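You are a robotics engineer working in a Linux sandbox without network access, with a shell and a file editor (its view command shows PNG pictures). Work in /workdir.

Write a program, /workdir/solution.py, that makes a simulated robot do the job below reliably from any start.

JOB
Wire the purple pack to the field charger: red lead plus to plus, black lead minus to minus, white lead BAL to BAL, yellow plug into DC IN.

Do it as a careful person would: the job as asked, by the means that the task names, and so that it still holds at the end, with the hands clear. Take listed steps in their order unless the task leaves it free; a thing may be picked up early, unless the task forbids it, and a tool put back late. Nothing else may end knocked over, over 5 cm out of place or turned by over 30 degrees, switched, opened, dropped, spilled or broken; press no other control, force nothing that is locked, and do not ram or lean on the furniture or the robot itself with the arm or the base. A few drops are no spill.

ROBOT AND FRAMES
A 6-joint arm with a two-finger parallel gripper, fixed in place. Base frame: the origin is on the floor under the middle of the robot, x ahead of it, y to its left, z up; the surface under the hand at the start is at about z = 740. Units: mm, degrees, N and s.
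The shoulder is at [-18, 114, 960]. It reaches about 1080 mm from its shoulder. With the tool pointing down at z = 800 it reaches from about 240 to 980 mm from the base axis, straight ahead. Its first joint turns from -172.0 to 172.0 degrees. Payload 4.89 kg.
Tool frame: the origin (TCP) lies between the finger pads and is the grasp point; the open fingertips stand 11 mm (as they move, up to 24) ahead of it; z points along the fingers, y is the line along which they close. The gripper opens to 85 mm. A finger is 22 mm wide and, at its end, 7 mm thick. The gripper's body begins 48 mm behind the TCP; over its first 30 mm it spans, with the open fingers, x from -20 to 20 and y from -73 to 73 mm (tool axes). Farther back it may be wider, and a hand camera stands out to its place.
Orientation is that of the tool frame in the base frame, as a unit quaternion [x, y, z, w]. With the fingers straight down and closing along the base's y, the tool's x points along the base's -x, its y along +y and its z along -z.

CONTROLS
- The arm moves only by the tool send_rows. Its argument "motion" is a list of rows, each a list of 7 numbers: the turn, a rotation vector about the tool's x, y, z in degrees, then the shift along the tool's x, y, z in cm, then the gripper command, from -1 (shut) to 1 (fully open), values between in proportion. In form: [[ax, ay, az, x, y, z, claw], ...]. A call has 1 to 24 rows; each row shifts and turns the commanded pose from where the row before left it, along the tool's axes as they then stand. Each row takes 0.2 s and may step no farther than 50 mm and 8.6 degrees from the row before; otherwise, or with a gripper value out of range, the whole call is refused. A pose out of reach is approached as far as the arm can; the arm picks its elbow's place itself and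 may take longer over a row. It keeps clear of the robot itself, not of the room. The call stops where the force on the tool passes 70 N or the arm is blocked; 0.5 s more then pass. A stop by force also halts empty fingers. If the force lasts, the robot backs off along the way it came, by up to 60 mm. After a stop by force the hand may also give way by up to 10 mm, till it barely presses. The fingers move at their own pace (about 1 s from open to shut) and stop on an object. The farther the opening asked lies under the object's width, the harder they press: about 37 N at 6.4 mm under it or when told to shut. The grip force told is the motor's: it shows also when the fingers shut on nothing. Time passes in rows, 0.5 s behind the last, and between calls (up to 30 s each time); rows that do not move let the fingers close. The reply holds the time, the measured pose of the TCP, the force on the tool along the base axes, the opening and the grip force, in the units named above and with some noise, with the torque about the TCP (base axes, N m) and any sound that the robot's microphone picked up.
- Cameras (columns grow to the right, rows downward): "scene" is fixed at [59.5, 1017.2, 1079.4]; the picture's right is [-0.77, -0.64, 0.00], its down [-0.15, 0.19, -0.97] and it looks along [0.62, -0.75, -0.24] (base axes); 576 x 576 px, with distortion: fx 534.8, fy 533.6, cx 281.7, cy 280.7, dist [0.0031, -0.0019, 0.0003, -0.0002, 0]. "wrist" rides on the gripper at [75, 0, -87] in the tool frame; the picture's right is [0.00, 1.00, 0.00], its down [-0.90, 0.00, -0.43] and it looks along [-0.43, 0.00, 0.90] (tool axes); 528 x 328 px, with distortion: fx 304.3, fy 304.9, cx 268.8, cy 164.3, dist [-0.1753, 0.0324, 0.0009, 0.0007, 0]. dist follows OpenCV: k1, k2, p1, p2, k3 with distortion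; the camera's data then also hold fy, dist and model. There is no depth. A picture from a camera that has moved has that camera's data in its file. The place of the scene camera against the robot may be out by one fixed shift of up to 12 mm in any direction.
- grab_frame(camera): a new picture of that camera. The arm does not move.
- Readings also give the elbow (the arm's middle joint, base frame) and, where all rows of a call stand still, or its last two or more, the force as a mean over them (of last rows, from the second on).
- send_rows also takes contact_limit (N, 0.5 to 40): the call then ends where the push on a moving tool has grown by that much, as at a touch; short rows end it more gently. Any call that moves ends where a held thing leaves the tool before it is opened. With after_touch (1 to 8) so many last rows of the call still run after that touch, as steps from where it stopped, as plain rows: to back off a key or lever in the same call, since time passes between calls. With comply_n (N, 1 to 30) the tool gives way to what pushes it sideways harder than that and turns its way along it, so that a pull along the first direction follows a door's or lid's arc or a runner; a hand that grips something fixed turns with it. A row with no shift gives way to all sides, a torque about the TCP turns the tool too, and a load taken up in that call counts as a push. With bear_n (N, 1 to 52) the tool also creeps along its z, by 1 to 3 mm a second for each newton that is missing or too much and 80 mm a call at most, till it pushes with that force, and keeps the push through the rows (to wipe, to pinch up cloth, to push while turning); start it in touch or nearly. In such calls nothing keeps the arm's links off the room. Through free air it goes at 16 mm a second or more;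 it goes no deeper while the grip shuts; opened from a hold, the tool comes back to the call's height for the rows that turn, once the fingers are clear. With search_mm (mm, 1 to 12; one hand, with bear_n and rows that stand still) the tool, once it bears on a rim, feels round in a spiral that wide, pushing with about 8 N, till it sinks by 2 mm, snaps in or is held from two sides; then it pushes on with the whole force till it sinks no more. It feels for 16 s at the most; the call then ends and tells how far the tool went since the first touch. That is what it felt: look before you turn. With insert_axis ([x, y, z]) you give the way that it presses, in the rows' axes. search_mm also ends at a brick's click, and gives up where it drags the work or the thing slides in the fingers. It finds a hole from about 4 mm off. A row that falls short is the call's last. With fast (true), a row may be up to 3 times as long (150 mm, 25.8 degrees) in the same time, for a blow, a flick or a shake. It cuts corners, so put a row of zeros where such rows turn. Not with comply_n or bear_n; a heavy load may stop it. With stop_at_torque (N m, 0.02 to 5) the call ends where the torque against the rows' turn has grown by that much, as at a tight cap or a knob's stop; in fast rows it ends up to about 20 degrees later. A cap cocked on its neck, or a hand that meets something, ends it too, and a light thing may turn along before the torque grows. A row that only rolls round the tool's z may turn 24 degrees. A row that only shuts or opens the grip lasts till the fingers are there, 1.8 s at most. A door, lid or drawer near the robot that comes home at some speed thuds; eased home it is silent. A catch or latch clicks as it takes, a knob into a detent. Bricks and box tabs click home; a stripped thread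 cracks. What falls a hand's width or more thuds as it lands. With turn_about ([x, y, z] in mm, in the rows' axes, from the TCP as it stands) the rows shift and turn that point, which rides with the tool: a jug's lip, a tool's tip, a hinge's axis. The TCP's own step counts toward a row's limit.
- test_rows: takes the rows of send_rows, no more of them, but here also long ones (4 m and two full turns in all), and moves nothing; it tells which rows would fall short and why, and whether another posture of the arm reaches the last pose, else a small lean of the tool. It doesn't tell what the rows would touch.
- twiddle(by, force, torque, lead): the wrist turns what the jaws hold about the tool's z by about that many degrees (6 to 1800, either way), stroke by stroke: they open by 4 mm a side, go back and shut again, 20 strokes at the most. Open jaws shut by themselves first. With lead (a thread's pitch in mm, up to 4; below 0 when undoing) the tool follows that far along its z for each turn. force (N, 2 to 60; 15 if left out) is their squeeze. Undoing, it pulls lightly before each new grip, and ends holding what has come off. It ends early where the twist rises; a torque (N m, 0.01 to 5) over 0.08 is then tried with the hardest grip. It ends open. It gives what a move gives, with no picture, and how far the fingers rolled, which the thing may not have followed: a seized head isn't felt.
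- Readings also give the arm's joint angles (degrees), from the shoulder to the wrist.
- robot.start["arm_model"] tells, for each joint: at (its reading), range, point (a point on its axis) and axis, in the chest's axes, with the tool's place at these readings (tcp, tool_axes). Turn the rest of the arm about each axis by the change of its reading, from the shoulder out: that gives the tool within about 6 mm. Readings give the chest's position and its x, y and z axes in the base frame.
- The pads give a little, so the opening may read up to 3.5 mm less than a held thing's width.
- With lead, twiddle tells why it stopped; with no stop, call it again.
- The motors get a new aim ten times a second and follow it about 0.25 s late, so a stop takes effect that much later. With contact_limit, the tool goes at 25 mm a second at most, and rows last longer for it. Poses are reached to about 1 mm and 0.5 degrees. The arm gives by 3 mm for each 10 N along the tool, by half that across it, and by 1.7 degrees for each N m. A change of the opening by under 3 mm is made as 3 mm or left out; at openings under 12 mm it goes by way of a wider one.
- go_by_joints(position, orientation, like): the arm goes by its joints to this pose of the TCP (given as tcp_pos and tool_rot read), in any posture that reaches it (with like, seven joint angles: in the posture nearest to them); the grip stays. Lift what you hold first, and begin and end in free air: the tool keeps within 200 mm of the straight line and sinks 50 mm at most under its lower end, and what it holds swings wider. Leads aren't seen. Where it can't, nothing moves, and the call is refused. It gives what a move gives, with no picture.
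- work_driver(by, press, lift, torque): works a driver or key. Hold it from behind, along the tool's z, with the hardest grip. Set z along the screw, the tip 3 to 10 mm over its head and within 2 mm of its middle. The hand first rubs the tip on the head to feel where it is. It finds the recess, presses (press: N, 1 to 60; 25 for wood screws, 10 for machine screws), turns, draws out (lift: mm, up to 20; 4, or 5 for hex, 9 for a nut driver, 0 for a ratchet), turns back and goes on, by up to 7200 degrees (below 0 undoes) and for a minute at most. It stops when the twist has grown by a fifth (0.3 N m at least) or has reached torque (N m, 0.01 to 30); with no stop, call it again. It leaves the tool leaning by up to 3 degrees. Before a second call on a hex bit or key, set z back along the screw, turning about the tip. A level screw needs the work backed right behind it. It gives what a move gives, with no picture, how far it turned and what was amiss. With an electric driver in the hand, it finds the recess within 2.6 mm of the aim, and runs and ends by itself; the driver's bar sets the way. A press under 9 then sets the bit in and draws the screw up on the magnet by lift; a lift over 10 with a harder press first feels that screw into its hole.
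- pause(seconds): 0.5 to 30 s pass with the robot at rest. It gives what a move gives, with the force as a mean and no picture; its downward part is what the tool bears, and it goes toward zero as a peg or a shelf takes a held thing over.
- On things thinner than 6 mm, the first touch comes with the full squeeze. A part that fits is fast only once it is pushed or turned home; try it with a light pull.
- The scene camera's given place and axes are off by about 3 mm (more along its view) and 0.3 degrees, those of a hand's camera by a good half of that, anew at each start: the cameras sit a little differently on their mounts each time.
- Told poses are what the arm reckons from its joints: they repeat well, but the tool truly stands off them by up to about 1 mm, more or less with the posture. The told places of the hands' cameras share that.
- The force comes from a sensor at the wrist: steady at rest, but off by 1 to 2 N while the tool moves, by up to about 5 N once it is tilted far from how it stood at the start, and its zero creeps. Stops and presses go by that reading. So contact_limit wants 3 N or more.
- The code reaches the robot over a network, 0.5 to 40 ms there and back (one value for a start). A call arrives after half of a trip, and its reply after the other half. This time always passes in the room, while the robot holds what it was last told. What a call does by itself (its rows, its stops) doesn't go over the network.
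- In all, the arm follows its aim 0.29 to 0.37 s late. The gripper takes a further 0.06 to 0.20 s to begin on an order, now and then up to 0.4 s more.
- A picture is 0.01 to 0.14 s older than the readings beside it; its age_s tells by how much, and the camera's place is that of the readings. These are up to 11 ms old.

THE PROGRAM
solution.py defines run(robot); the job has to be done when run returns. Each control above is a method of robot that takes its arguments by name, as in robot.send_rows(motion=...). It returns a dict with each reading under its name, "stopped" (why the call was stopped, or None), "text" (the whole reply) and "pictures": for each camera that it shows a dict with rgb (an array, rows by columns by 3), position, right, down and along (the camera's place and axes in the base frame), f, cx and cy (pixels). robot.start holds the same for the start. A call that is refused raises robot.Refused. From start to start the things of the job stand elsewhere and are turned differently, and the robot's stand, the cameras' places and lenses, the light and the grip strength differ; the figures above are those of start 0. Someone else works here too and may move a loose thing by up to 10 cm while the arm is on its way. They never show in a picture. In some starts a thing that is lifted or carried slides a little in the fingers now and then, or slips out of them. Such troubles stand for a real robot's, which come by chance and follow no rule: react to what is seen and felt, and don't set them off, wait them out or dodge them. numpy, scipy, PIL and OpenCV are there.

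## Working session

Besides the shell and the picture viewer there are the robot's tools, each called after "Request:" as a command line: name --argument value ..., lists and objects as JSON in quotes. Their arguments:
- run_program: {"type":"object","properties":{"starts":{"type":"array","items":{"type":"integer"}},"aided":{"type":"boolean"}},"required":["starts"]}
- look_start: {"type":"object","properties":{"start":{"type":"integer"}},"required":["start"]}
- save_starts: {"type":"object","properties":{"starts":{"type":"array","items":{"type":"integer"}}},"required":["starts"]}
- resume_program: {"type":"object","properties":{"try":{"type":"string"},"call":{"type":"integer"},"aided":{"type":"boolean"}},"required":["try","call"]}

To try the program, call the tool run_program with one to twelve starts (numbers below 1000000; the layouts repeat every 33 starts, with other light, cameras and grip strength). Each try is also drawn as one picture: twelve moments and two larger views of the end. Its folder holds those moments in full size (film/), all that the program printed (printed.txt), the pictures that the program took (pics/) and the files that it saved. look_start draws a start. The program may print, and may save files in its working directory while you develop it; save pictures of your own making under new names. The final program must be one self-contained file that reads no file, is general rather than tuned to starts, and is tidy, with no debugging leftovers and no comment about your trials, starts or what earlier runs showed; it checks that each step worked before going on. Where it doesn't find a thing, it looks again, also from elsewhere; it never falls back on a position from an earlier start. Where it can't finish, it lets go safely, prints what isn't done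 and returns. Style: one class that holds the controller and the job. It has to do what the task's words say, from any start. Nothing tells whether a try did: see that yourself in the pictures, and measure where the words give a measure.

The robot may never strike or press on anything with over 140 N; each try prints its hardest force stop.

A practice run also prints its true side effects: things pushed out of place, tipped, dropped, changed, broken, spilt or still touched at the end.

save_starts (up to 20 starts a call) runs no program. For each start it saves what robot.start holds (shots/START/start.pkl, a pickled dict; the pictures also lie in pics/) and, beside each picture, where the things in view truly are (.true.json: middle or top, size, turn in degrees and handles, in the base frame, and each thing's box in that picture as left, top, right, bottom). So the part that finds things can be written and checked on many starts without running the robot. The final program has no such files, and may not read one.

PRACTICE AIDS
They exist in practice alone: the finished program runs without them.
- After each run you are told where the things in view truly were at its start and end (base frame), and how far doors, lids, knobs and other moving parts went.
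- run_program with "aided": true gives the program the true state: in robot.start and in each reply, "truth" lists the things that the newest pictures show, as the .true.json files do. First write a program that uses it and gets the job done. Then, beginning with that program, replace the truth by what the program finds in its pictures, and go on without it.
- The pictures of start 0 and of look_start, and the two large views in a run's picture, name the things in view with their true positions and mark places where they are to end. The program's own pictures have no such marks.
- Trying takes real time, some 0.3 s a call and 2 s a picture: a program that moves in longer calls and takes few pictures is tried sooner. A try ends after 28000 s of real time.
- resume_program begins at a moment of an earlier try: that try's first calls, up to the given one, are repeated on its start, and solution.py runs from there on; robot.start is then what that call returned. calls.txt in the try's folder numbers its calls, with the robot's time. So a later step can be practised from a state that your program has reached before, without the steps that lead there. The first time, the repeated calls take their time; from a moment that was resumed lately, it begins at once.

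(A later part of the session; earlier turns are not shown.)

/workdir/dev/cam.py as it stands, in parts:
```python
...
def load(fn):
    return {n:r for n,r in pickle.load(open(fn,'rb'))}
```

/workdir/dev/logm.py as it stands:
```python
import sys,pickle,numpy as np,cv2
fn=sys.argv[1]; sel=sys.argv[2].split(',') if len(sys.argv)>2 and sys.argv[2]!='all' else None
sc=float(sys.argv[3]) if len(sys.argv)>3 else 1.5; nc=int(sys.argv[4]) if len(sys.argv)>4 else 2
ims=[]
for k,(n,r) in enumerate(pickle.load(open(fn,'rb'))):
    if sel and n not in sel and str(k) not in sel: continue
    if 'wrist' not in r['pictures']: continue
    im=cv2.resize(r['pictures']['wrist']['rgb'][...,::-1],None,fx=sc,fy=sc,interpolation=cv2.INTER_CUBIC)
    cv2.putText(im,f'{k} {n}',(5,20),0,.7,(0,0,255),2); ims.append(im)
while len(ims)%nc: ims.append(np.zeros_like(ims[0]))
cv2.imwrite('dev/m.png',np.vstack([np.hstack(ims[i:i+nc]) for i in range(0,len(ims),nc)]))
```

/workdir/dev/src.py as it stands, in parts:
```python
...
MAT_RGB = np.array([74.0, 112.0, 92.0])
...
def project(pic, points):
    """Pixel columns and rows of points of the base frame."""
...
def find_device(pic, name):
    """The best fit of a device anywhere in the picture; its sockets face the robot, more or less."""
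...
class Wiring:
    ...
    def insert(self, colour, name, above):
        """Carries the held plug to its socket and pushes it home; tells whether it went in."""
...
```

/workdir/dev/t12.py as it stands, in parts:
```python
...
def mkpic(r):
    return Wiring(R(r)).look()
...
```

View /workdir/dev/m.png

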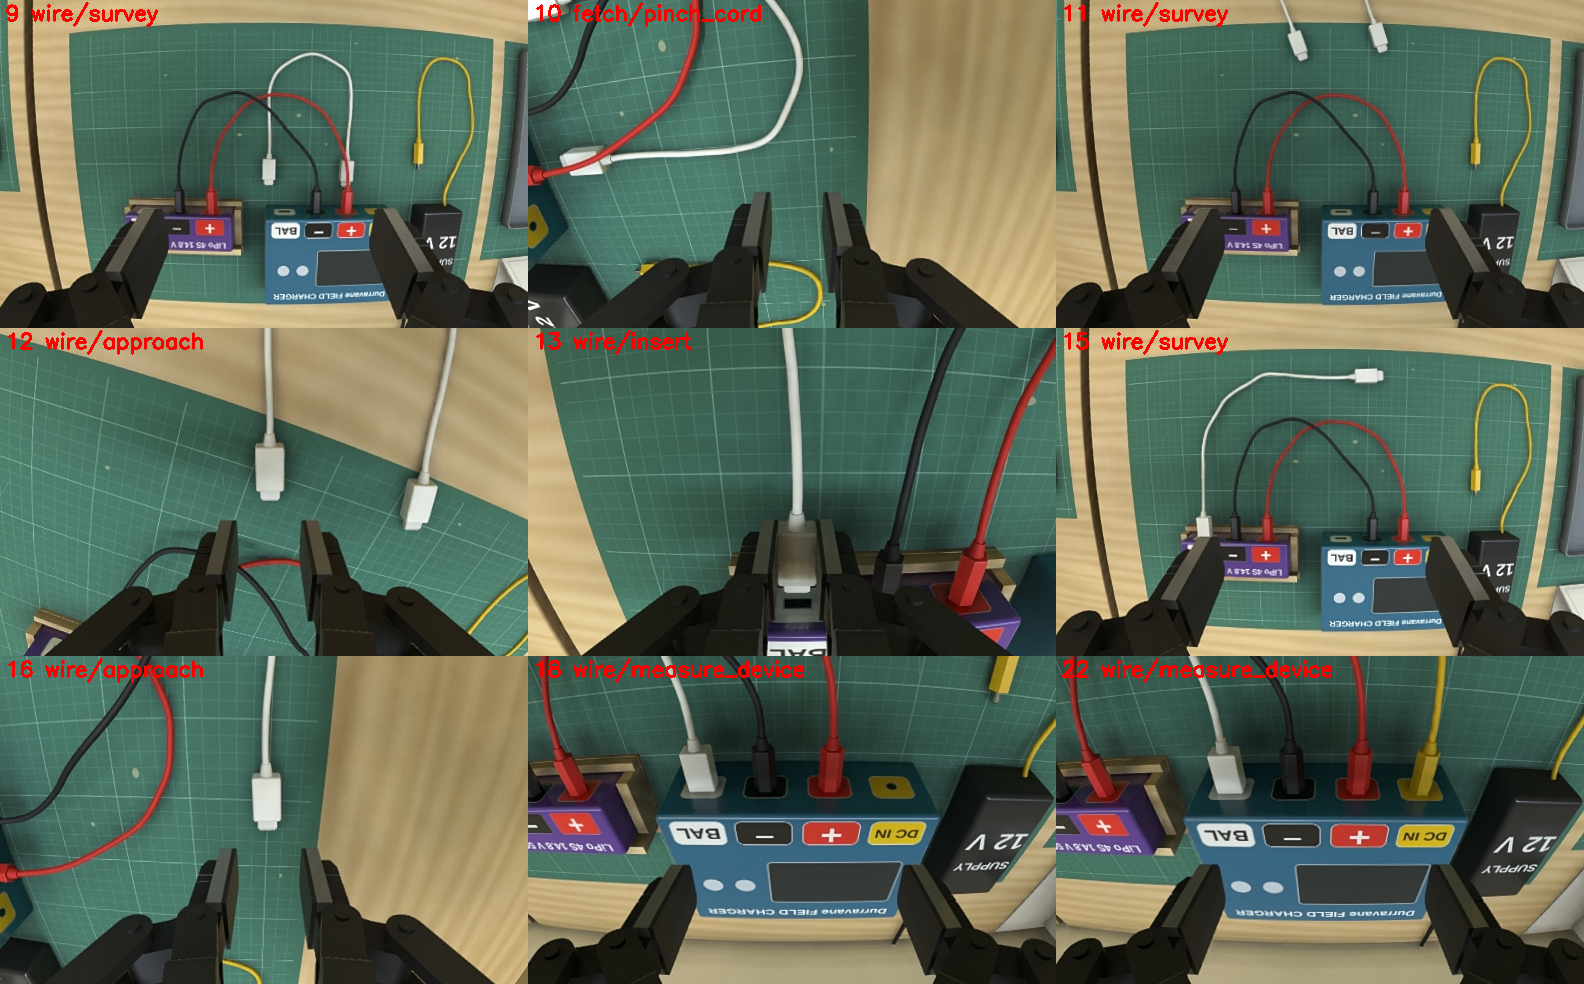

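Request:
run_program --starts '[1,2,4,8,13,14]' --aided true

```text
start 1: the program ran to its end; ended at 396 s after 223 calls; force stops 0; side effects: none; picture: runs/014_start1/film.png
truly, at the start (base frame, mm): white lead middle [477.0, 560.0, 742.0]; white plug middle [582.0, 590.0, 746.0], turned -102.0 degrees; white plug middle [559.0, 488.0, 746.0], turned -102.0 degrees; red lead middle [487.0, 441.0, 742.0]; red plug middle [598.0, 423.0, 746.0], turned -127.0 degrees; red plug middle [536.0, 339.0, 746.0], turned -127.0 degrees; black lead middle [554.0, 197.0, 742.0]; black plug middle [622.0, 286.0, 746.0], turned -65.0 degrees; black plug middle [666.0, 192.0, 746.0], turned -65.0 degrees; yellow supply lead middle [560.0, 702.0, 743.0]; yellow plug middle [589.0, 666.0, 746.0], turned -84.0 degrees; green receiver battery middle [608.0, 0.0, 755.0], turned -6.0 degrees; orange receiver middle [508.0, 0.0, 748.0], turned -170.0 degrees; yellow battery keeper middle [403.0, -5.0, 744.0], turned -96.0 degrees; black servo middle [558.0, -90.0, 762.0], turned 84.0 degrees; black servo middle [488.0, -90.0, 762.0], turned -82.0 degrees
truly, at the end (base frame, mm): white lead middle [596.0, 372.0, 759.0]; white plug middle [684.0, 461.0, 772.0], turned -90.0 degrees; white plug middle [685.0, 283.0, 772.0], turned -90.0 degrees; red lead middle [596.0, 453.0, 756.0]; red plug middle [688.0, 540.0, 772.0], turned -90.0 degrees; red plug middle [689.0, 367.0, 772.0], turned -90.0 degrees; black lead middle [596.0, 412.0, 757.0]; black plug middle [688.0, 500.0, 772.0], turned -90.0 degrees; black plug middle [689.0, 325.0, 772.0], turned -90.0 degrees; yellow supply lead middle [600.0, 639.0, 750.0]; yellow plug middle [685.0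, 580.0, 772.0], turned -90.0 degrees; purple hard-case pack middle [722.0, 325.0, 767.0], turned -90.0 degrees; grey scrap tray middle [603.0, 845.0, 751.0], turned -90.0 degrees
seated 7/7 pics 37 {' fetch ': 2, ' lay_down ': 0, ' reseat ': 0, 'rock': 0, 'feel_for': 0, 'Traceback': 0, 'left the': 0}

start 2: the program ran to its end; ended at 453 s after 289 calls; force stops 0; side effects: none; picture: runs/014_start2/film.png
truly, at the start (base frame, mm): white lead middle [469.0, 423.0, 744.0]; white plug middle [548.0, 498.0, 746.0], turned -73.0 degrees; white plug middle [575.0, 400.0, 746.0], turned -75.0 degrees; red lead middle [493.0, 418.0, 742.0]; red plug middle [599.0, 455.0, 746.0], turned -99.0 degrees; red plug middle [583.0, 350.0, 746.0], turned -98.0 degrees; black lead middle [522.0, 232.0, 742.0]; black plug middle [611.0, 299.0, 746.0], turned -80.0 degrees; black plug middle [629.0, 197.0, 746.0], turned -80.0 degrees; yellow supply lead middle [554.0, 715.0, 743.0]; yellow plug middle [568.0, 687.0, 746.0], turned -87.0 degrees; purple hard-case pack middle [722.0, 325.0, 767.0], turned -90.0 degrees; orange receiver middle [508.0, 0.0, 748.0], turned -170.0 degrees; green receiver battery middle [608.0, 0.0, 755.0], turned -6.0 degrees; yellow battery keeper middle [403.0, -5.0, 744.0], turned -96.0 degrees
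truly, at the end (base frame, mm): white lead middle [452.0, 381.0, 743.0]; white plug middle [509.0, 441.0, 746.0], turned -72.0 degrees; white plug middle [566.0, 410.0, 748.0], turned -62.0 degrees; red lead middle [597.0, 442.0, 756.0]; red plug middle [688.0, 539.0, 772.0], turned -88.0 degrees; red plug middle [687.0, 367.0, 772.0], turned -90.0 degrees; black lead middle [595.0, 411.0, 761.0]; black plug middle [688.0, 500.0, 772.0], turned -89.0 degrees; black plug middle [688.0, 325.0, 772.0], turned -90.0 degrees; yellow supply lead middle [554.0, 715.0, 743.0]; yellow plug middle [568.0, 687.0, 746.0], turned -87.0 degrees; purple hard-case pack middle [721.0, 325.0, 767.0], turned -89.0 degrees; yellow battery keeper middle [403.0, -5.0, 744.0], turned -96.0 degrees; orange receiver middle [508.0, 0.0, 748.0], turned -170.0 degrees; green receiver battery middle [608.0, 0.0, 755.0], turned -6.0 degrees
seated 3/7 pics 48 {' fetch ': 20, ' lay_down ': 0, ' reseat ': 1, 'rock': 1, 'feel_for': 0, 'Traceback': 0, 'left the': 0}

start 4: the program ran to its end; ended at 359 s after 213 calls; force stops 0; side effects: none; picture: runs/014_start4/film.png
truly, at the start (base frame, mm): white lead middle [578.0, 327.0, 744.0]; white plug middle [624.0, 428.0, 746.0], turned -58.0 degrees; white plug middle [704.0, 294.0, 746.0], turned -87.0 degrees; red lead middle [588.0, 331.0, 742.0]; red plug middle [700.0, 352.0, 746.0], turned -105.0 degrees; red plug middle [668.0, 253.0, 746.0], turned -106.0 degrees; black lead middle [652.0, 85.0, 742.0]; black plug middle [714.0, 178.0, 746.0], turned -61.0 degrees; black plug middle [764.0, 87.0, 746.0], turned -61.0 degrees; yellow supply lead middle [675.0, 604.0, 743.0]; yellow plug middle [729.0,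 575.0, 746.0], turned -97.0 degrees; purple hard-case pack middle [821.0, 225.0, 767.0], turned -90.0 degrees; orange receiver middle [608.0, -100.0, 748.0], turned -170.0 degrees; green receiver battery middle [708.0, -100.0, 755.0], turned -6.0 degrees; yellow battery keeper middle [503.0, -105.0, 744.0], turned -96.0 degrees; black servo middle [658.0, -190.0, 762.0], turned 84.0 degrees
truly, at the end (base frame, mm): white lead middle [696.0, 272.0, 760.0]; white plug middle [784.0, 361.0, 772.0], turned -90.0 degrees; white plug middle [785.0, 184.0, 772.0], turned -90.0 degrees; red lead middle [696.0, 351.0, 756.0]; red plug middle [788.0, 440.0, 772.0], turned -89.0 degrees; red plug middle [789.0, 268.0, 772.0], turned -90.0 degrees; black lead middle [696.0, 313.0, 758.0]; black plug middle [788.0, 400.0, 772.0], turned -90.0 degrees; black plug middle [789.0, 226.0, 772.0], turned -90.0 degrees; yellow supply lead middle [700.0, 531.0, 750.0]; yellow plug middle [785.0, 480.0, 772.0], turned -90.0 degrees; purple hard-case pack middle [822.0, 226.0, 767.0], turned -90.0 degrees; grey scrap tray middle [703.0, 745.0, 751.0], turned -90.0 degrees
seated 7/7 pics 36 {' fetch ': 1, ' lay_down ': 0, ' reseat ': 0, 'rock': 0, 'feel_for': 0, 'Traceback': 0, 'left the': 0}

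start 8: the program ran to its end; ended at 469 s after 319 calls; force stops 0; side effects: none; picture: runs/014_start8/film.png
truly, at the start (base frame, mm): white lead middle [445.0, 553.0, 742.0]; white plug middle [540.0, 605.0, 746.0], turned -90.0 degrees; white plug middle [541.0, 501.0, 746.0], turned -90.0 degrees; red lead middle [502.0, 360.0, 742.0]; red plug middle [566.0, 452.0, 746.0], turned -62.0 degrees; red plug middle [615.0, 360.0, 746.0], turned -62.0 degrees; black lead middle [533.0, 179.0, 742.0]; black plug middle [595.0, 272.0, 746.0], turned -62.0 degrees; black plug middle [645.0, 181.0, 746.0], turned -62.0 degrees; yellow supply lead middle [563.0, 688.0, 743.0]; yellow plug middle [599.0, 640.0, 746.0], turned -83.0 degrees; purple hard-case pack middle [722.0, 325.0, 767.0], turned -90.0 degrees; green receiver battery middle [608.0, 0.0, 755.0], turned -6.0 degrees; orange receiver middle [508.0, 0.0, 748.0], turned -170.0 degrees; yellow battery keeper middle [403.0, -5.0, 744.0], turned -96.0 degrees; black servo middle [558.0, -90.0, 762.0], turned 84.0 degrees
truly, at the end (base frame, mm): white lead middle [252.0, 532.0, 742.0]; white plug middle [360.0, 531.0, 746.0], turned -111.0 degrees; white plug middle [328.0, 475.0, 746.0], turned -99.0 degrees; red lead middle [596.0, 453.0, 756.0]; red plug middle [688.0, 540.0, 772.0], turned -90.0 degrees; red plug middle [689.0, 367.0, 772.0], turned -90.0 degrees; black lead middle [597.0, 412.0, 758.0]; black plug middle [688.0, 500.0, 772.0], turned -90.0 degrees; black plug middle [689.0, 325.0, 772.0], turned -90.0 degrees; yellow supply lead middle [563.0, 688.0, 743.0]; yellow plug middle [599.0, 640.0, 746.0], turned -83.0 degrees; grey scrap tray middle [603.0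, 845.0, 751.0], turned -90.0 degrees; purple hard-case pack middle [722.0, 325.0, 767.0], turned -90.0 degrees
seated 4/7 pics 73 {' fetch ': 9, ' lay_down ': 0, ' reseat ': 0, 'rock': 0, 'feel_for': 0, 'Traceback': 0, 'left the': 0}

start 13: the program ran to its end; ended at 385 s after 222 calls; force stops 0; side effects: none; picture: runs/014_start13/film.png
truly, at the start (base frame, mm): white lead middle [484.0, 440.0, 744.0]; white plug middle [462.0, 545.0, 746.0], turned -15.0 degrees; white plug middle [562.0, 518.0, 746.0], turned -18.0 degrees; red lead middle [553.0, 382.0, 743.0]; red plug middle [606.0, 477.0, 746.0], turned -58.0 degrees; red plug middle [667.0, 394.0, 746.0], turned -58.0 degrees; black lead middle [754.0, 239.0, 742.0]; black plug middle [717.0, 344.0, 746.0], turned -8.0 degrees; black plug middle [820.0, 329.0, 746.0], turned -8.0 degrees; yellow supply lead middle [408.0, 623.0, 743.0]; yellow plug middle [456.0, 658.0, 746.0], turned -38.0 degrees; yellow battery keeper middle [783.0, -1.0, 744.0], turned -51.0 degrees; orange receiver middle [854.0, 76.0, 748.0], turned -125.0 degrees; purple hard-case pack middle [775.0, 457.0, 767.0], turned -45.0 degrees
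truly, at the end (base frame, mm): white lead middle [655.0, 401.0, 759.0]; white plug middle [654.0, 526.0, 772.0], turned -45.0 degrees; white plug middle [780.0, 401.0, 772.0], turned -45.0 degrees; red lead middle [596.0, 459.0, 756.0]; red plug middle [599.0, 584.0, 772.0], turned -44.0 degrees; red plug middle [723.0, 464.0, 772.0], turned -45.0 degrees; black lead middle [625.0, 431.0, 758.0]; black plug middle [628.0, 557.0, 772.0], turned -45.0 degrees; black plug middle [752.0, 434.0, 772.0], turned -45.0 degrees; yellow supply lead middle [471.0, 589.0, 750.0]; yellow plug middle [569.0, 612.0, 772.0], turned -45.0 degrees; purple hard-case pack middle [776.0, 457.0, 767.0], turned -45.0 degrees; grey scrap tray middle [324.0, 741.0, 751.0], turned -45.0 degrees
seated 7/7 pics 39 {' fetch ': 2, ' lay_down ': 0, ' reseat ': 0, 'rock': 0, 'feel_for': 0, 'Traceback': 0, 'left the': 0}

start 14: the program ran to its end; ended at 80 s after 40 calls; force stops 0; side effects: none; picture: runs/014_start14/film.png
truly, at the start (base frame, mm): white lead middle [464.0, 612.0, 742.0]; white plug middle [561.0, 659.0, 746.0], turned -92.0 degrees; white plug middle [557.0, 556.0, 746.0], turned -92.0 degrees; red lead middle [525.0, 436.0, 744.0]; red plug middle [609.0, 512.0, 746.0], turned -74.0 degrees; red plug middle [633.0, 412.0, 746.0], turned -76.0 degrees; black lead middle [461.0, 379.0, 742.0]; black plug middle [550.0, 446.0, 746.0], turned -82.0 degrees; black plug middle [567.0, 343.0, 746.0], turned -81.0 degrees; yellow supply lead middle [575.0, 744.0, 743.0]; yellow plug middle [630.0, 711.0, 746.0], turned -83.0 degrees
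truly, at the end (base frame, mm): white lead middle [464.0, 612.0, 742.0]; white plug middle [561.0, 659.0, 746.0], turned -92.0 degrees; white plug middle [557.0, 556.0, 746.0], turned -92.0 degrees; red lead middle [525.0, 436.0, 744.0]; red plug middle [609.0, 512.0, 746.0], turned -74.0 degrees; red plug middle [633.0, 412.0, 746.0], turned -76.0 degrees; black lead middle [461.0, 379.0, 742.0]; black plug middle [550.0, 446.0, 746.0], turned -82.0 degrees; black plug middle [567.0, 343.0, 746.0], turned -81.0 degrees; yellow supply lead middle [575.0, 744.0, 743.0]; yellow plug middle [630.0, 711.0, 746.0], turned -83.0 degrees
seated 0/7 pics 13 {' fetch ': 0, ' lay_down ': 0, ' reseat ': 0, 'rock': 0, 'feel_for': 0, 'Traceback': 0, 'left the': 0}
```

```bash
cd /workdir; cat > dev/tr.sh <<'E'
#!/bin/bash
# compact trace: dev/tr.sh RUN [from] [to]
grep -v 'measure_device.*True\| wire ' runs/$1/trace.txt | grep -v 'check_socket.*(\(0.[7-9]\|1.\)[0-9]* \(-\|0\.\|1\.\)' | sed 's/stopped in row [0-9]*: the force on the tool chan/STOP/; s/^ *//' | cut -c1-170 | sed -n "${2:-1},${3:-60}p"
E
chmod +x dev/tr.sh; dev/tr.sh 014_start2 1 42; echo; dev/tr.sh 014_start8 20 42; echo; dev/tr.sh 014_start14
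python3 dev/logm.py runs/014_start14/log.pkl 0,1,2,3 0.75 4
```

```text
#16-19 p5 t32 survey red -> ((1.23 <-106,130,6> -8.1) (1.23 <-122,24,6> -7.0) (0.50 <-245,55,6> -53.8)) 
#19-22 p6 t36 approach red -> (1.19 <-104,129,6> -8.1) err -0.9 -0.3 1 z746 tilt90 clutter 0.00
#22-26 p6 t44 pick red -> 19.2 w 13.6
#34 push [-18.7, 214.8, 51.4] F [-3, -2, 0] w 13.6 STOP heard: snap
#26-36 p7 t65 insert red charger -> True 
#41-41 p8 t70 check_socket red charger -> (0.89 2.50) 
#45 push [-18.3, 215.0, 51.9] F [0, 0, 0] w 13.6 STOPg
#46 rock [-17.6, 215.0, 51.2] F [-18, -7, 2] w 13.6 
#54-54 p9 t92 check_socket red charger -> (0.93 2.50) 
#41-54 p9 t92 reseat red charger -> None 
#54-57 p10 t96 survey red -> ((1.22 <-124,13,6> -41.9) (0.46 <-164,48,6> 142.2) (0.43 <-185,77,6> -76.2)) 
#57-60 p11 t101 approach red -> (1.23 <-122,14,6> -40.8) err -1.5 0.6 1 z746 tilt90 clutter 0.00
#60-64 p11 t108 pick red -> 19.0 w 13.6
#72 push [-16.5, 42.2, 51.0] F [-17, -4, 3] w 13.6  heard: snap
#73 push [-16.5, 42.2, 51.0] F [-20, -4, 4] w 13.6 
#64-76 p12 t130 insert red pack -> True 
#81-81 p13 t134 check_socket red pack -> (0.77 2.00) 
#81-84 p14 t139 survey black -> ((1.14 <-94,-27,6> 9.6) (1.03 <-77,-131,6> 8.1) (0.50 <-232,-108,6> 126.2)) 
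#84-87 p15 t143 approach black -> (1.12 <-93,-27,6> 8.5) err -1.6 0.6 -2 z746 tilt90 clutter 0.00
#87-91 p15 t151 pick black -> 18.9 w 13.6
#100 push [-19.1, 174.9, 51.4] F [-18, -8, 4] w 13.6  heard: snap
#101 push [-19.1, 174.9, 51.4] F [-21, -8, 5] w 13.6 
#91-104 p16 t179 insert black charger -> True 
#109-109 p17 t184 check_socket black charger -> (0.79 2.00) 
#109-109 p17 t184 check_socket red charger -> (0.89 3.0) 
#109-112 p18 t188 survey black -> ((1.17 <-84,-65,6> -57.4) (0.41 <-155,25,6> -78.1) (0.40 <-108,-25,6> 115.9)) 
#112-115 p19 t192 approach black -> (1.21 <-82,-64,6> -56.2) err -1.3 1.0 -0 z746 tilt87 clutter 0.00
#115-119 p19 t200 pick black -> 18.9 w 13.6
#125 push [-17.9, -0.0, 50.9] F [-1, 0, 0] w 13.6 STOP heard: snap
#119-125 p20 t216 insert black pack -> True 
#130-130 p21 t220 check_socket black pack -> (0.57 2.50) 
#130-130 p21 t220 check_socket red pack -> (0.74 2.50) 
#130-133 p22 t224 survey white -> ((0.96 <-68,107,6> 57.4) (0.86 <-132,156,6> 40.8) (0.43 <-219,72,6> -127.0)) 
#133-140 p23 t236 pinch_cord white -> True 
#143 fetch [-307.6, 42.1, 29.7] F [2, 0, 0] w 3.2 STOP
#133-144 p23 t248 fetch white -> True w 22.1
#144-148 p24 t252 survey white -> ((0.94 <-177,111,6> 4.1) (0.91 <-131,91,6> 24.5) (0.43 <-250,97,6> -160.0)) 
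#148-155 p25 t264 pinch_cord white -> True 
#157 fetch [-294.6, 34.4, 28.5] F [2, 0, 0] w 2.3 STOP
#148-158 p25 t269 fetch white -> True w 22.3
#158-162 p26 t273 survey white -> ((0.93 <-184,111,6> 5.6) (0.91 <-132,88,6> 19.6) (0.44 <-151,84,6> 179.2)) 
#162-169 p27 t285 pinch_cord white -> True 

#113 push [-16.0, 0.1, 51.9] F [-17, 0, 6] w 13.7  heard: snap
#105-116 p19 t198 insert black pack -> True 
#121-121 p20 t202 check_socket black pack -> (0.62 1.00) 
#121-124 p21 t206 survey white -> ((0.94 <-160,177,6> 0.75) (0.91 <-161,280,6> 0.00) (0.46 <-251,178,6> 171.5)) 
#124-131 p22 t217 pinch_cord white -> True 
#124-134 p22 t225 fetch white -> True w 21.8
#134-138 p23 t229 survey white -> ((0.94 <-215,146,6> -0.38) (0.92 <-206,259,6> 10.0) (0.50 <-256,254,6> -180.0)) 
#138-141 p24 t233 approach white -> (0.69 <-215,147,6> 1.50) err -1.3 0.3 0 z746 tilt90 clutter 0.00
#141-148 p25 t244 pinch_cord white -> True 
#141-151 p25 t251 fetch white -> True w 22.2
#151-164 p29 t265 survey white -> ((0.95 <-270,171,6> 1.12) (0.92 <-212,257,6> -2.62) (0.44 <-257,263,6> 168.5)) 
#164-167 p30 t268 approach white -> (0.59 <-269,171,6> -0.38) err -1.4 0.8 1 z746 tilt90 clutter 0.00
#167-174 p31 t279 pinch_cord white -> True 
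#167-177 p31 t286 fetch white -> True w 22.2
#177-190 p35 t300 survey white -> ((0.94 <-320,139,6> -5.5) (0.92 <-256,243,6> -0.38) (0.42 <-312,249,6> 169.6)) 
#190-193 p36 t304 approach white -> (0.61 <-316,139,6> -4.9) err 3.5 1.2 1 z746 tilt90 clutter 0.00
#193-200 p37 t314 pinch_cord white -> True 
#193-203 p37 t322 fetch white -> True w 22.2
#203-216 p41 t337 survey white -> ((0.94 <-287,235,6> -14.8) (0.49 <-360,150,6> -3.8)) 
#216-225 p44 t354 approach white -> (0.51 <-283,234,6> -16.2) err 2.3 0.8 -0 z746 tilt90 clutter 0.00
#225-232 p45 t364 pinch_cord white -> True 
#225-235 p45 t372 fetch white -> True w 22.2
#235-248 p49 t385 survey white -> ((0.96 <-341,205,6> -20.8) (0.50 <-359,149,6> -178.9)) 

Not done: the pack and the charger were not found.
```

View /workdir/dev/m.png

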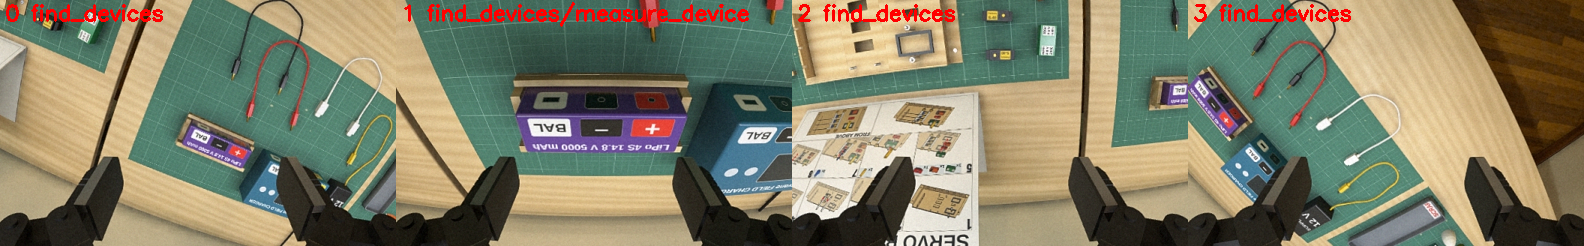

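```bash
cd /workdir; python3 - <<'E'
import pickle,cv2,numpy as np
ims=[]
for run,idx in (('014_start2',(8,17,21,22,24,26)),('014_start8',(23,24,30))):
    L=pickle.load(open(f'runs/{run}/log.pkl','rb'))
    for i in idx:
        im=L[i][1]['pictures']['wrist']['rgb'][...,::-1].copy(); cv2.putText(im,f'{run[4:]} {i}',(5,320),0,.6,(0,0,255),2); ims.append(im)
cv2.imwrite('dev/m.png',np.vstack([np.hstack(ims[i:i+3]) for i in range(0,9,3)]))
E
grep -h 'measure_device' runs/014_start{1,2,4,8,13}/trace.txt | awk '{print $5,$8,$9,$10,$12}' | awk '{k=$1; a[k]=a[k]" "$2$3$4"/"$5} END{for(k in a)print k,a[k]}'; for s in 1 2 4 8 13; do grep -h check_socket runs/014_start$s/trace.txt | awk '{printf "%s%s:%s,%s ",substr($5,1,1),substr($6,1,1),$8,$9}' | tr -d '()'; echo; done
```

```text
pack  [698.6,325.2]-0.04/0.30 [699.7,324.9]0.53/0.40 [699.2,325.0]0.09/0.40 [699.6,324.9]0.51/0.40 [698.2,325.6]-0.73/-0.65 [698.9,325.5]-0.32/-0.60 [699.7,325.4]-0.01/-0.60 [798.7,224.9]-0.08/0.45 [799.8,224.6]0.02/0.50 [800.1,224.6]0.05/0.50 [799.5,225.2]0.18/0.50 [699.0,325.1]0.39/-0.20 [699.8,325.1]0.55/-0.10 [700.1,324.9]0.41/-0.10 [760.5,440.5]44.73/0.60 [761.2,441.2]44.77/0.60 [761.2,440.7]44.80/0.60 [761.2,441.0]44.91/0.60
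charger  [698.5,520.7]0.15/0.30 [698.6,520.4]0.08/0.40 [698.6,520.6]0.24/0.40 [698.3,520.5]-0.20/0.40 [699.3,520.8]0.53/0.40 [698.6,521.5]-0.29/-0.60 [698.8,521.1]0.22/-0.60 [698.8,521.2]-0.02/-0.60 [698.5,521.1]-0.38/-0.60 [798.6,419.4]0.16/0.50 [798.7,419.7]0.09/0.50 [798.9,419.7]0.16/0.50 [798.8,419.8]-0.12/0.50 [798.7,419.6]-0.05/0.50 [699.1,520.3]-0.27/-0.20 [698.6,520.4]0.52/-0.10 [698.7,520.7]-0.16/-0.10 [622.5,578.8]44.52/0.60 [622.5,578.9]44.90/0.60 [622.8,578.6]44.66/0.60 [622.9,578.7]44.53/0.60 [622.6,578.8]44.53/0.60
rc:0.93,1.50 rp:0.78,1.50 bc:0.88,0.50 rc:0.93,2.00 bp:0.73,1.50 rp:0.76,0.00 wp:0.93,-0.50 bp:0.68,2.00 rp:0.77,1.50 wc:0.95,1.50 bc:0.89,1.00 rc:0.91,1.50 wc:0.95,-0.00 bc:0.87,2.50 rc:0.91,2.00 yc:0.96,2.00 
rc:0.89,2.50 rc:0.93,2.50 rp:0.77,2.00 bc:0.79,2.00 rc:0.89,3.0 bp:0.57,2.50 rp:0.74,2.50 
rc:0.96,1.00 rp:0.79,1.50 bc:0.91,1.50 rc:0.96,1.50 bp:0.69,1.00 rp:0.79,1.50 wp:0.90,-1.50 bp:0.71,1.00 rp:0.80,1.00 wc:0.92,-1.50 bc:0.87,1.00 rc:0.93,1.00 wc:0.91,-1.00 bc:0.90,0.50 rc:0.92,1.00 yc:0.98,-0.50 
rc:0.91,0.50 rp:0.73,0.50 bc:0.86,-0.50 rc:0.89,1.00 bp:0.62,1.00 rp:0.73,0.00 
rc:0.96,1.00 rp:0.77,0.50 bc:0.74,1.00 rc:0.96,1.50 bp:0.63,0.50 rp:0.79,0.50 wp:0.74,-2.00 bp:0.55,0.50 rp:0.79,0.50 wc:0.89,0.00 bc:0.67,-1.50 rc:0.95,0.50 wc:0.89,-2.00 bc:0.71,-1.50 rc:0.96,2.00 yc:0.99,0.00 
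```

View /workdir/dev/m.png

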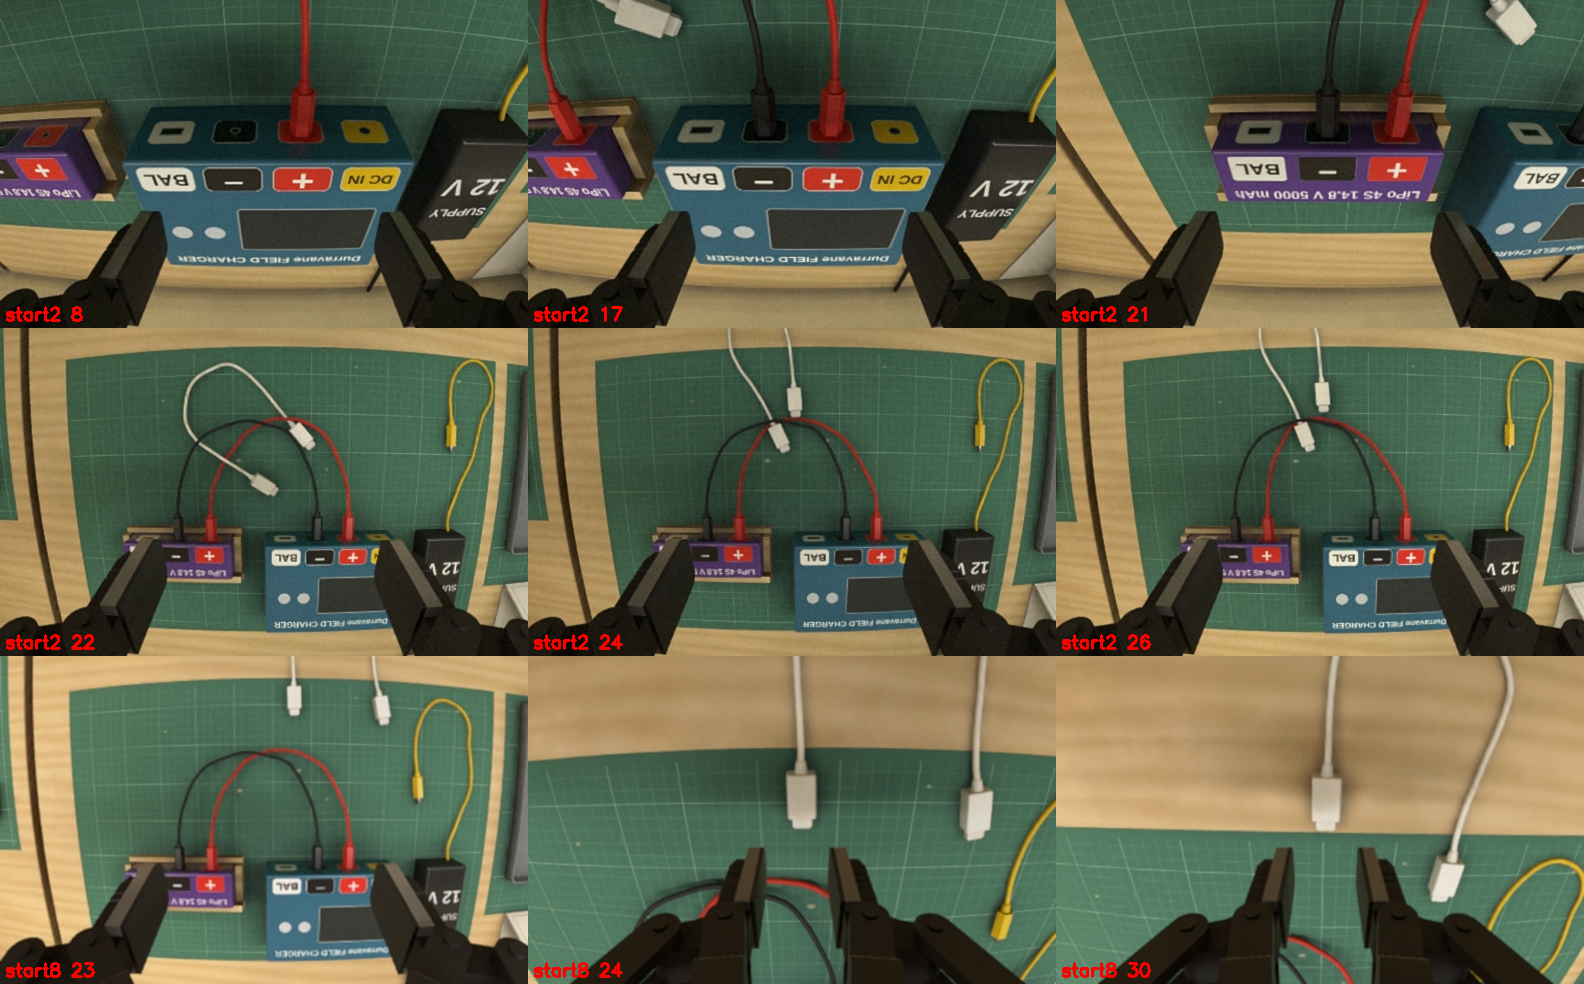

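```bash
cd /workdir; cat > /tmp/t.py <<'E'
import sys; sys.path.insert(0,'dev')
from t12 import *
import src
L=pickle.load(open('runs/014_start14/log.pkl','rb'))
for i in (0,1,3,7,9):
    s,c,y=find_device(mkpic(L[i][1]),'charger'); print(i,round(s,2),c,y)
def wb(rgb):
    img = cv2.GaussianBlur(rgb.astype(np.float32), (0, 0), 0.7)
    r, g, b = cv2.split(img)
    mat = (g > 1.2 * r) & (g > 1.03 * b) & (g > 40)
    k=(MAT_RGB / np.percentile(img[mat], 60, axis=0)); return img*k,k,mat.sum()
for run,idx in (('014_start8',(23,24,30,36)),('014_start2',(22,)),('013_start0',(12,16)),('014_start13',range(22,30))):
    L=pickle.load(open(f'runs/{run}/log.pkl','rb'))
    for i in idx:
        r=L[i][1]; pic=mkpic(r); img,k,n=wb(pic['rgb']); o=[]
        for t in r['truth']:
            if t['name']=='white plug' and t['centre'][2]<760:
                u,v=project(pic,np.array(t['centre'])+[0,0,6]); 
                if 0<v<190 and 0<u<527: o.append(img[int(v),int(u)].round().astype(int).tolist())
        rr,g,b=cv2.split(img); wood=(rr>g)&(rr>b*1.25)&(rr>120)
        if o: print(run,i,k.round(2),n,o,'wood',np.percentile(img[wood],[10,50,90],axis=0).round().astype(int).tolist() if wood.sum()>999 else '')
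E
python3 /tmp/t.py
```

```text
0 0.47 [694.269015   389.26062388 740.        ] -0.42059435559215785
1 0.52 [688.93077842 394.43962242 740.        ] -0.2872276542240968
3 0.4 [691.39934819 392.787175   740.        ] -0.2331939412780173
7 0.18 [697.64153353 384.02054884 740.        ] 18.97995022327777
9 0.0 None None
014_start8 23 [0.93 0.97 1.01] 81914 [[216, 218, 213], [215, 215, 210]] wood [[168, 146, 104], [205, 177, 128], [218, 191, 141]]
014_start8 24 [0.98 1.   1.02] 89540 [[214, 210, 203], [174, 164, 145]] wood [[155, 130, 90], [168, 141, 100], [180, 151, 109]]
014_start8 30 [0.88 0.9  0.92] 50623 [[168, 160, 143]] wood [[140, 119, 82], [159, 135, 96], [181, 156, 115]]
014_start8 36 [0.81 0.84 0.85] 25380 [[177, 172, 156]] wood [[138, 118, 81], [165, 141, 101], [188, 164, 121]]
014_start2 22 [1.14 1.16 1.24] 82514 [[247, 244, 229], [212, 206, 189]] wood [[176, 148, 98], [204, 173, 120], [223, 191, 137]]
013_start0 12 [0.98 0.91 0.87] 94438 [[223, 212, 196], [186, 175, 155]] wood [[155, 129, 88], [170, 142, 100], [186, 156, 113]]
013_start0 16 [1.02 0.95 0.89] 81073 [[231, 219, 198]] wood [[154, 123, 78], [167, 137, 89], [196, 160, 105]]
014_start13 24 [1.05 1.04 1.01] 68930 [[217, 212, 196], [225, 222, 211]] wood [[172, 144, 99], [186, 156, 111], [196, 167, 122]]
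014_start13 25 [1.06 1.04 1.01] 102129 [[223, 216, 202], [187, 175, 156]] wood [[163, 137, 98], [183, 154, 110], [194, 164, 121]]
014_start13 28 [0.99 0.99 0.97] 82226 [[222, 214, 198]] wood [[174, 147, 101], [199, 169, 121], [216, 186, 136]]
014_start13 29 [0.97 0.95 0.92] 80816 [[215, 208, 190]] wood [[166, 134, 88], [178, 147, 99], [188, 156, 108]]
```

```bash
cd /workdir; for s in 1 4 13; do echo "== $s"; dev/tr.sh 014_start$s 1 100 | grep -v 'check_socket\|insert\|pick \|pinch' | sed 's/ (0\.[0-5].*//' | cut -c1-125; done
```

```text
== 1
#15-18 p5 t32 survey red -> ((1.23 <-104,99,6> -36.6) (1.22 <-167,16,6> -37.4)
#18-21 p6 t36 approach red -> (1.23 <-103,100,6> -35.9) err -0.6 -0.3 1 z746 tilt90 clutter 0.00
#34 push [-17.2, 215.4, 51.2] F [-19, -4, 4] w 13.6  heard: snap
#42-45 p9 t78 survey red -> ((1.22 <-164,15,6> -67.4)
#45-48 p10 t83 approach red -> (1.23 <-163,16,6> -67.0) err -0.3 -0.2 0 z746 tilt90 clutter 0.00
#61 push [-15.9, 42.0, 50.7] F [-13, 0, 2] w 13.6  heard: snap
#69-72 p13 t123 survey black -> ((1.12 <-83,-43,6> 24.9) (1.08 <-39,-138,6> 23.4)
#72-75 p14 t128 approach black -> (1.09 <-82,-41,6> 24.8) err -1.8 -0.2 -0 z746 tilt90 clutter 0.00
#88 push [-19.2, 175.9, 51.2] F [-20, -3, 5] w 13.6  heard: snap
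#96-99 p17 t173 survey black -> ((1.20 <-64,-49,6> -53.0)
#99-102 p18 t178 approach black -> (1.21 <-63,-48,6> -51.1) err -0.2 0.6 -0 z746 tilt90 clutter 0.00
#114 push [-17.5, 0.1, 51.9] F [-20, -4, 4] w 13.6  heard: snap
#115 push [-17.3, 0.2, 51.7] F [-22, -5, 4] w 13.6 
#123-126 p21 t215 survey white -> ((0.91 <-118,265,6> -13.4) (0.83 <-140,163,6> -12.2)
#126-137 p22 t236 fetch white -> True w 22.0
#137-141 p23 t241 survey white -> ((0.95 <-209,139,6> -3.0) (0.93 <-186,253,6> 2.25)
#141-144 p24 t245 approach white -> (0.86 <-208,140,6> -1.12) err -1.5 -0.2 -0 z746 tilt90 clutter 0.00
#158 push [-17.8, -41.9, 51.1] F [-2, -1, 0] w 16.8 STOP heard: snap
#163-166 p27 t288 survey white -> ((0.94 <-164,186,6> 83.8)
#166-176 p28 t308 fetch white -> True w 22.4
#176-180 p29 t314 survey white -> ((0.93 <-216,157,6> 95.6)
#180-183 p30 t319 approach white -> (0.95 <-213,156,6> 93.0) err -2.2 -1.1 1 z746 tilt90 clutter 0.00
#194 push [-20.0, 135.9, 50.7] F [-2, -1, 0] w 16.8 STOP heard: snap
#199-202 p33 t356 survey yellow -> ((0.93 <-115,340,6> 7.8)
#202-205 p34 t360 approach yellow -> (0.92 <-114,340,6> 6.2) err -1.4 -0.8 0 z746 tilt90 clutter 0.00
#217 push [-20.2, 255.5, 51.5] F [-2, 0, 0] w 13.6 STOP heard: snap
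== 4
#10-13 p3 t20 survey red -> ((1.24 <-103,127,6> -14.9) (1.21 <-134,28,6> -16.6)
#13-16 p4 t24 approach red -> (1.23 <-101,128,6> -14.1) err 0.1 -0.5 1 z746 tilt90 clutter 0.00
#28 push [-16.6, 215.0, 50.8] F [-18, -2, 3] w 13.5  heard: snap
#36-39 p7 t62 survey red -> ((1.22 <-139,16,6> -45.9)
#39-42 p8 t67 approach red -> (1.25 <-138,17,6> -46.6) err 1.4 0.2 -1 z746 tilt90 clutter 0.00
#54 push [-15.7, 42.0, 51.2] F [-15, -3, 3] w 13.5  heard: snap
#62-65 p11 t104 survey black -> ((1.07 <-89,-50,6> 28.1) (1.05 <-40,-141,6> 27.4)
#65-68 p12 t108 approach black -> (1.06 <-90,-49,6> 27.8) err -1.5 -0.5 -1 z746 tilt90 clutter 0.00
#81 push [-19.9, 175.0, 50.4] F [-2, 0, -1] w 13.5 STOP heard: snap
#86-89 p15 t150 survey black -> ((1.19 <-66,-53,6> -51.9)
#89-92 p16 t154 approach black -> (1.24 <-65,-53,6> -50.8) err 1.0 -0.0 0 z746 tilt90 clutter 0.00
#104 push [-17.5, 0.2, 51.9] F [-20, -1, 4] w 13.5  heard: snap
#105 push [-17.3, 0.2, 51.8] F [-21, 0, 4] w 13.5 
#113-116 p19 t191 survey white -> ((0.98 <-48,104,6> 35.9) (0.95 <-173,207,6> 63.0)
#116-128 p20 t217 fetch white -> True w 21.9
#128-141 p24 t233 survey white -> ((0.97 <-197,71,6> 17.8) (0.92 <-267,151,6> 17.8)
#141-144 p25 t236 approach white -> (0.95 <-198,71,6> 17.0) err -1.6 -0.4 0 z746 tilt90 clutter 0.00
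#157 push [-19.3, -41.1, 50.5] F [-2, 0, 0] w 16.8 STOP heard: snap
#162-165 p28 t274 survey white -> ((0.95 <-239,151,6> 105.6)
#165-168 p29 t280 approach white -> (0.91 <-238,151,6> 104.1) err -2.5 -0.6 0 z746 tilt90 clutter 0.00
#181 push [-19.2, 135.0, 50.7] F [-1, 1, 1] w 16.8 STOP heard: snap
#186-189 p32 t318 survey yellow -> ((0.91 <-73,349,6> -7.4)
#189-192 p33 t323 approach yellow -> (0.97 <-71,349,6> -7.4) err 0.7 -0.4 -0 z746 tilt90 clutter 0.00
#204 push [-17.7, 254.6, 51.4] F [-21, -2, 4] w 13.5  heard: snap
== 13
#10-13 p3 t19 survey red -> ((1.21 <-103,31,6> 33.0) (1.19 <-87,133,6> 30.8)
#13-16 p4 t23 approach red -> (1.25 <-87,133,6> 32.2) err 1.0 -1.5 0 z746 tilt87 clutter 0.00
#28 push [-20.3, 215.3, 50.7] F [6, 5, -3] w 13.6 STOP heard: snap
#35-38 p7 t61 survey red -> ((1.21 <-100,33,6> 4.1)
#38-41 p8 t65 approach red -> (1.25 <-100,32,6> 5.2) err -0.2 -1.4 0 z746 tilt90 clutter 0.00
#53 push [-17.0, 42.1, 50.9] F [-16, -14, 4] w 13.6  heard: snap
#61-64 p11 t102 survey black -> ((1.12 <-103,-40,6> 81.9) (0.95 <-42,-123,6> 81.9)
#64-67 p12 t106 approach black -> (1.11 <-102,-39,6> 81.5) err -0.1 0.1 -0 z746 tilt90 clutter 0.00
#80 push [-18.7, 175.5, 49.6] F [0, -1, -2] w 12.7 STOP heard: snap
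#85-88 p15 t148 survey black -> ((1.20 <-63,-49,6> -7.0)
#88-91 p16 t153 approach black -> (1.15 <-63,-50,6> -6.6) err -0.1 -1.6 -1 z746 tilt90 clutter 0.00
#103 push [-18.7, 0.0, 50.5] F [-1, 0, -1] w 13.6 STOP heard: snap
#108-111 p19 t187 survey white -> ((0.97 <-84,192,6> 80.4) (0.94 <-139,283,6> 74.8)
#111-122 p20 t212 fetch white -> True w 21.6
#122-135 p24 t229 survey white -> ((0.98 <-199,121,6> 66.2) (0.93 <-262,215,6> 74.9)
#135-138 p25 t232 approach white -> (0.78 <-196,123,6> 65.1) err 3.9 -0.5 -1 z746 tilt90 clutter 0.00
#151 push [-13.8, -41.9, 50.7] F [-8, -5, 1] w 16.8  heard: snap
#159-162 p28 t275 survey white -> ((0.96 <-212,156,6> 142.6)
#162-165 p29 t281 approach white -> (0.97 <-213,157,6> 141.9) err -0.8 0.3 -0 z746 tilt90 clutter 0.00
#178 push [-20.2, 135.1, 50.4] F [-1, -1, 0] w 16.8 STOP heard: snap
#183-186 p32 t320 survey yellow -> ((0.76 <-68,364,6> 50.0)
#186-189 p33 t325 approach yellow -> (0.93 <-65,367,6> 51.5) err 0.3 -1.5 -0 z746 tilt90 clutter 0.11
#189-199 p34 t343 fetch yellow -> True w 22.0
#199-203 p35 t348 survey yellow -> ((0.88 <-86,330,6> 36.6)
#203-206 p36 t352 approach yellow -> (0.99 <-85,331,6> 37.8) err 1.1 -1.1 1 z746 tilt90 clutter 0.00
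#216 push [-20.4, 255.3, 50.6] F [-1, -1, 0] w 13.6 STOP heard: snap
```

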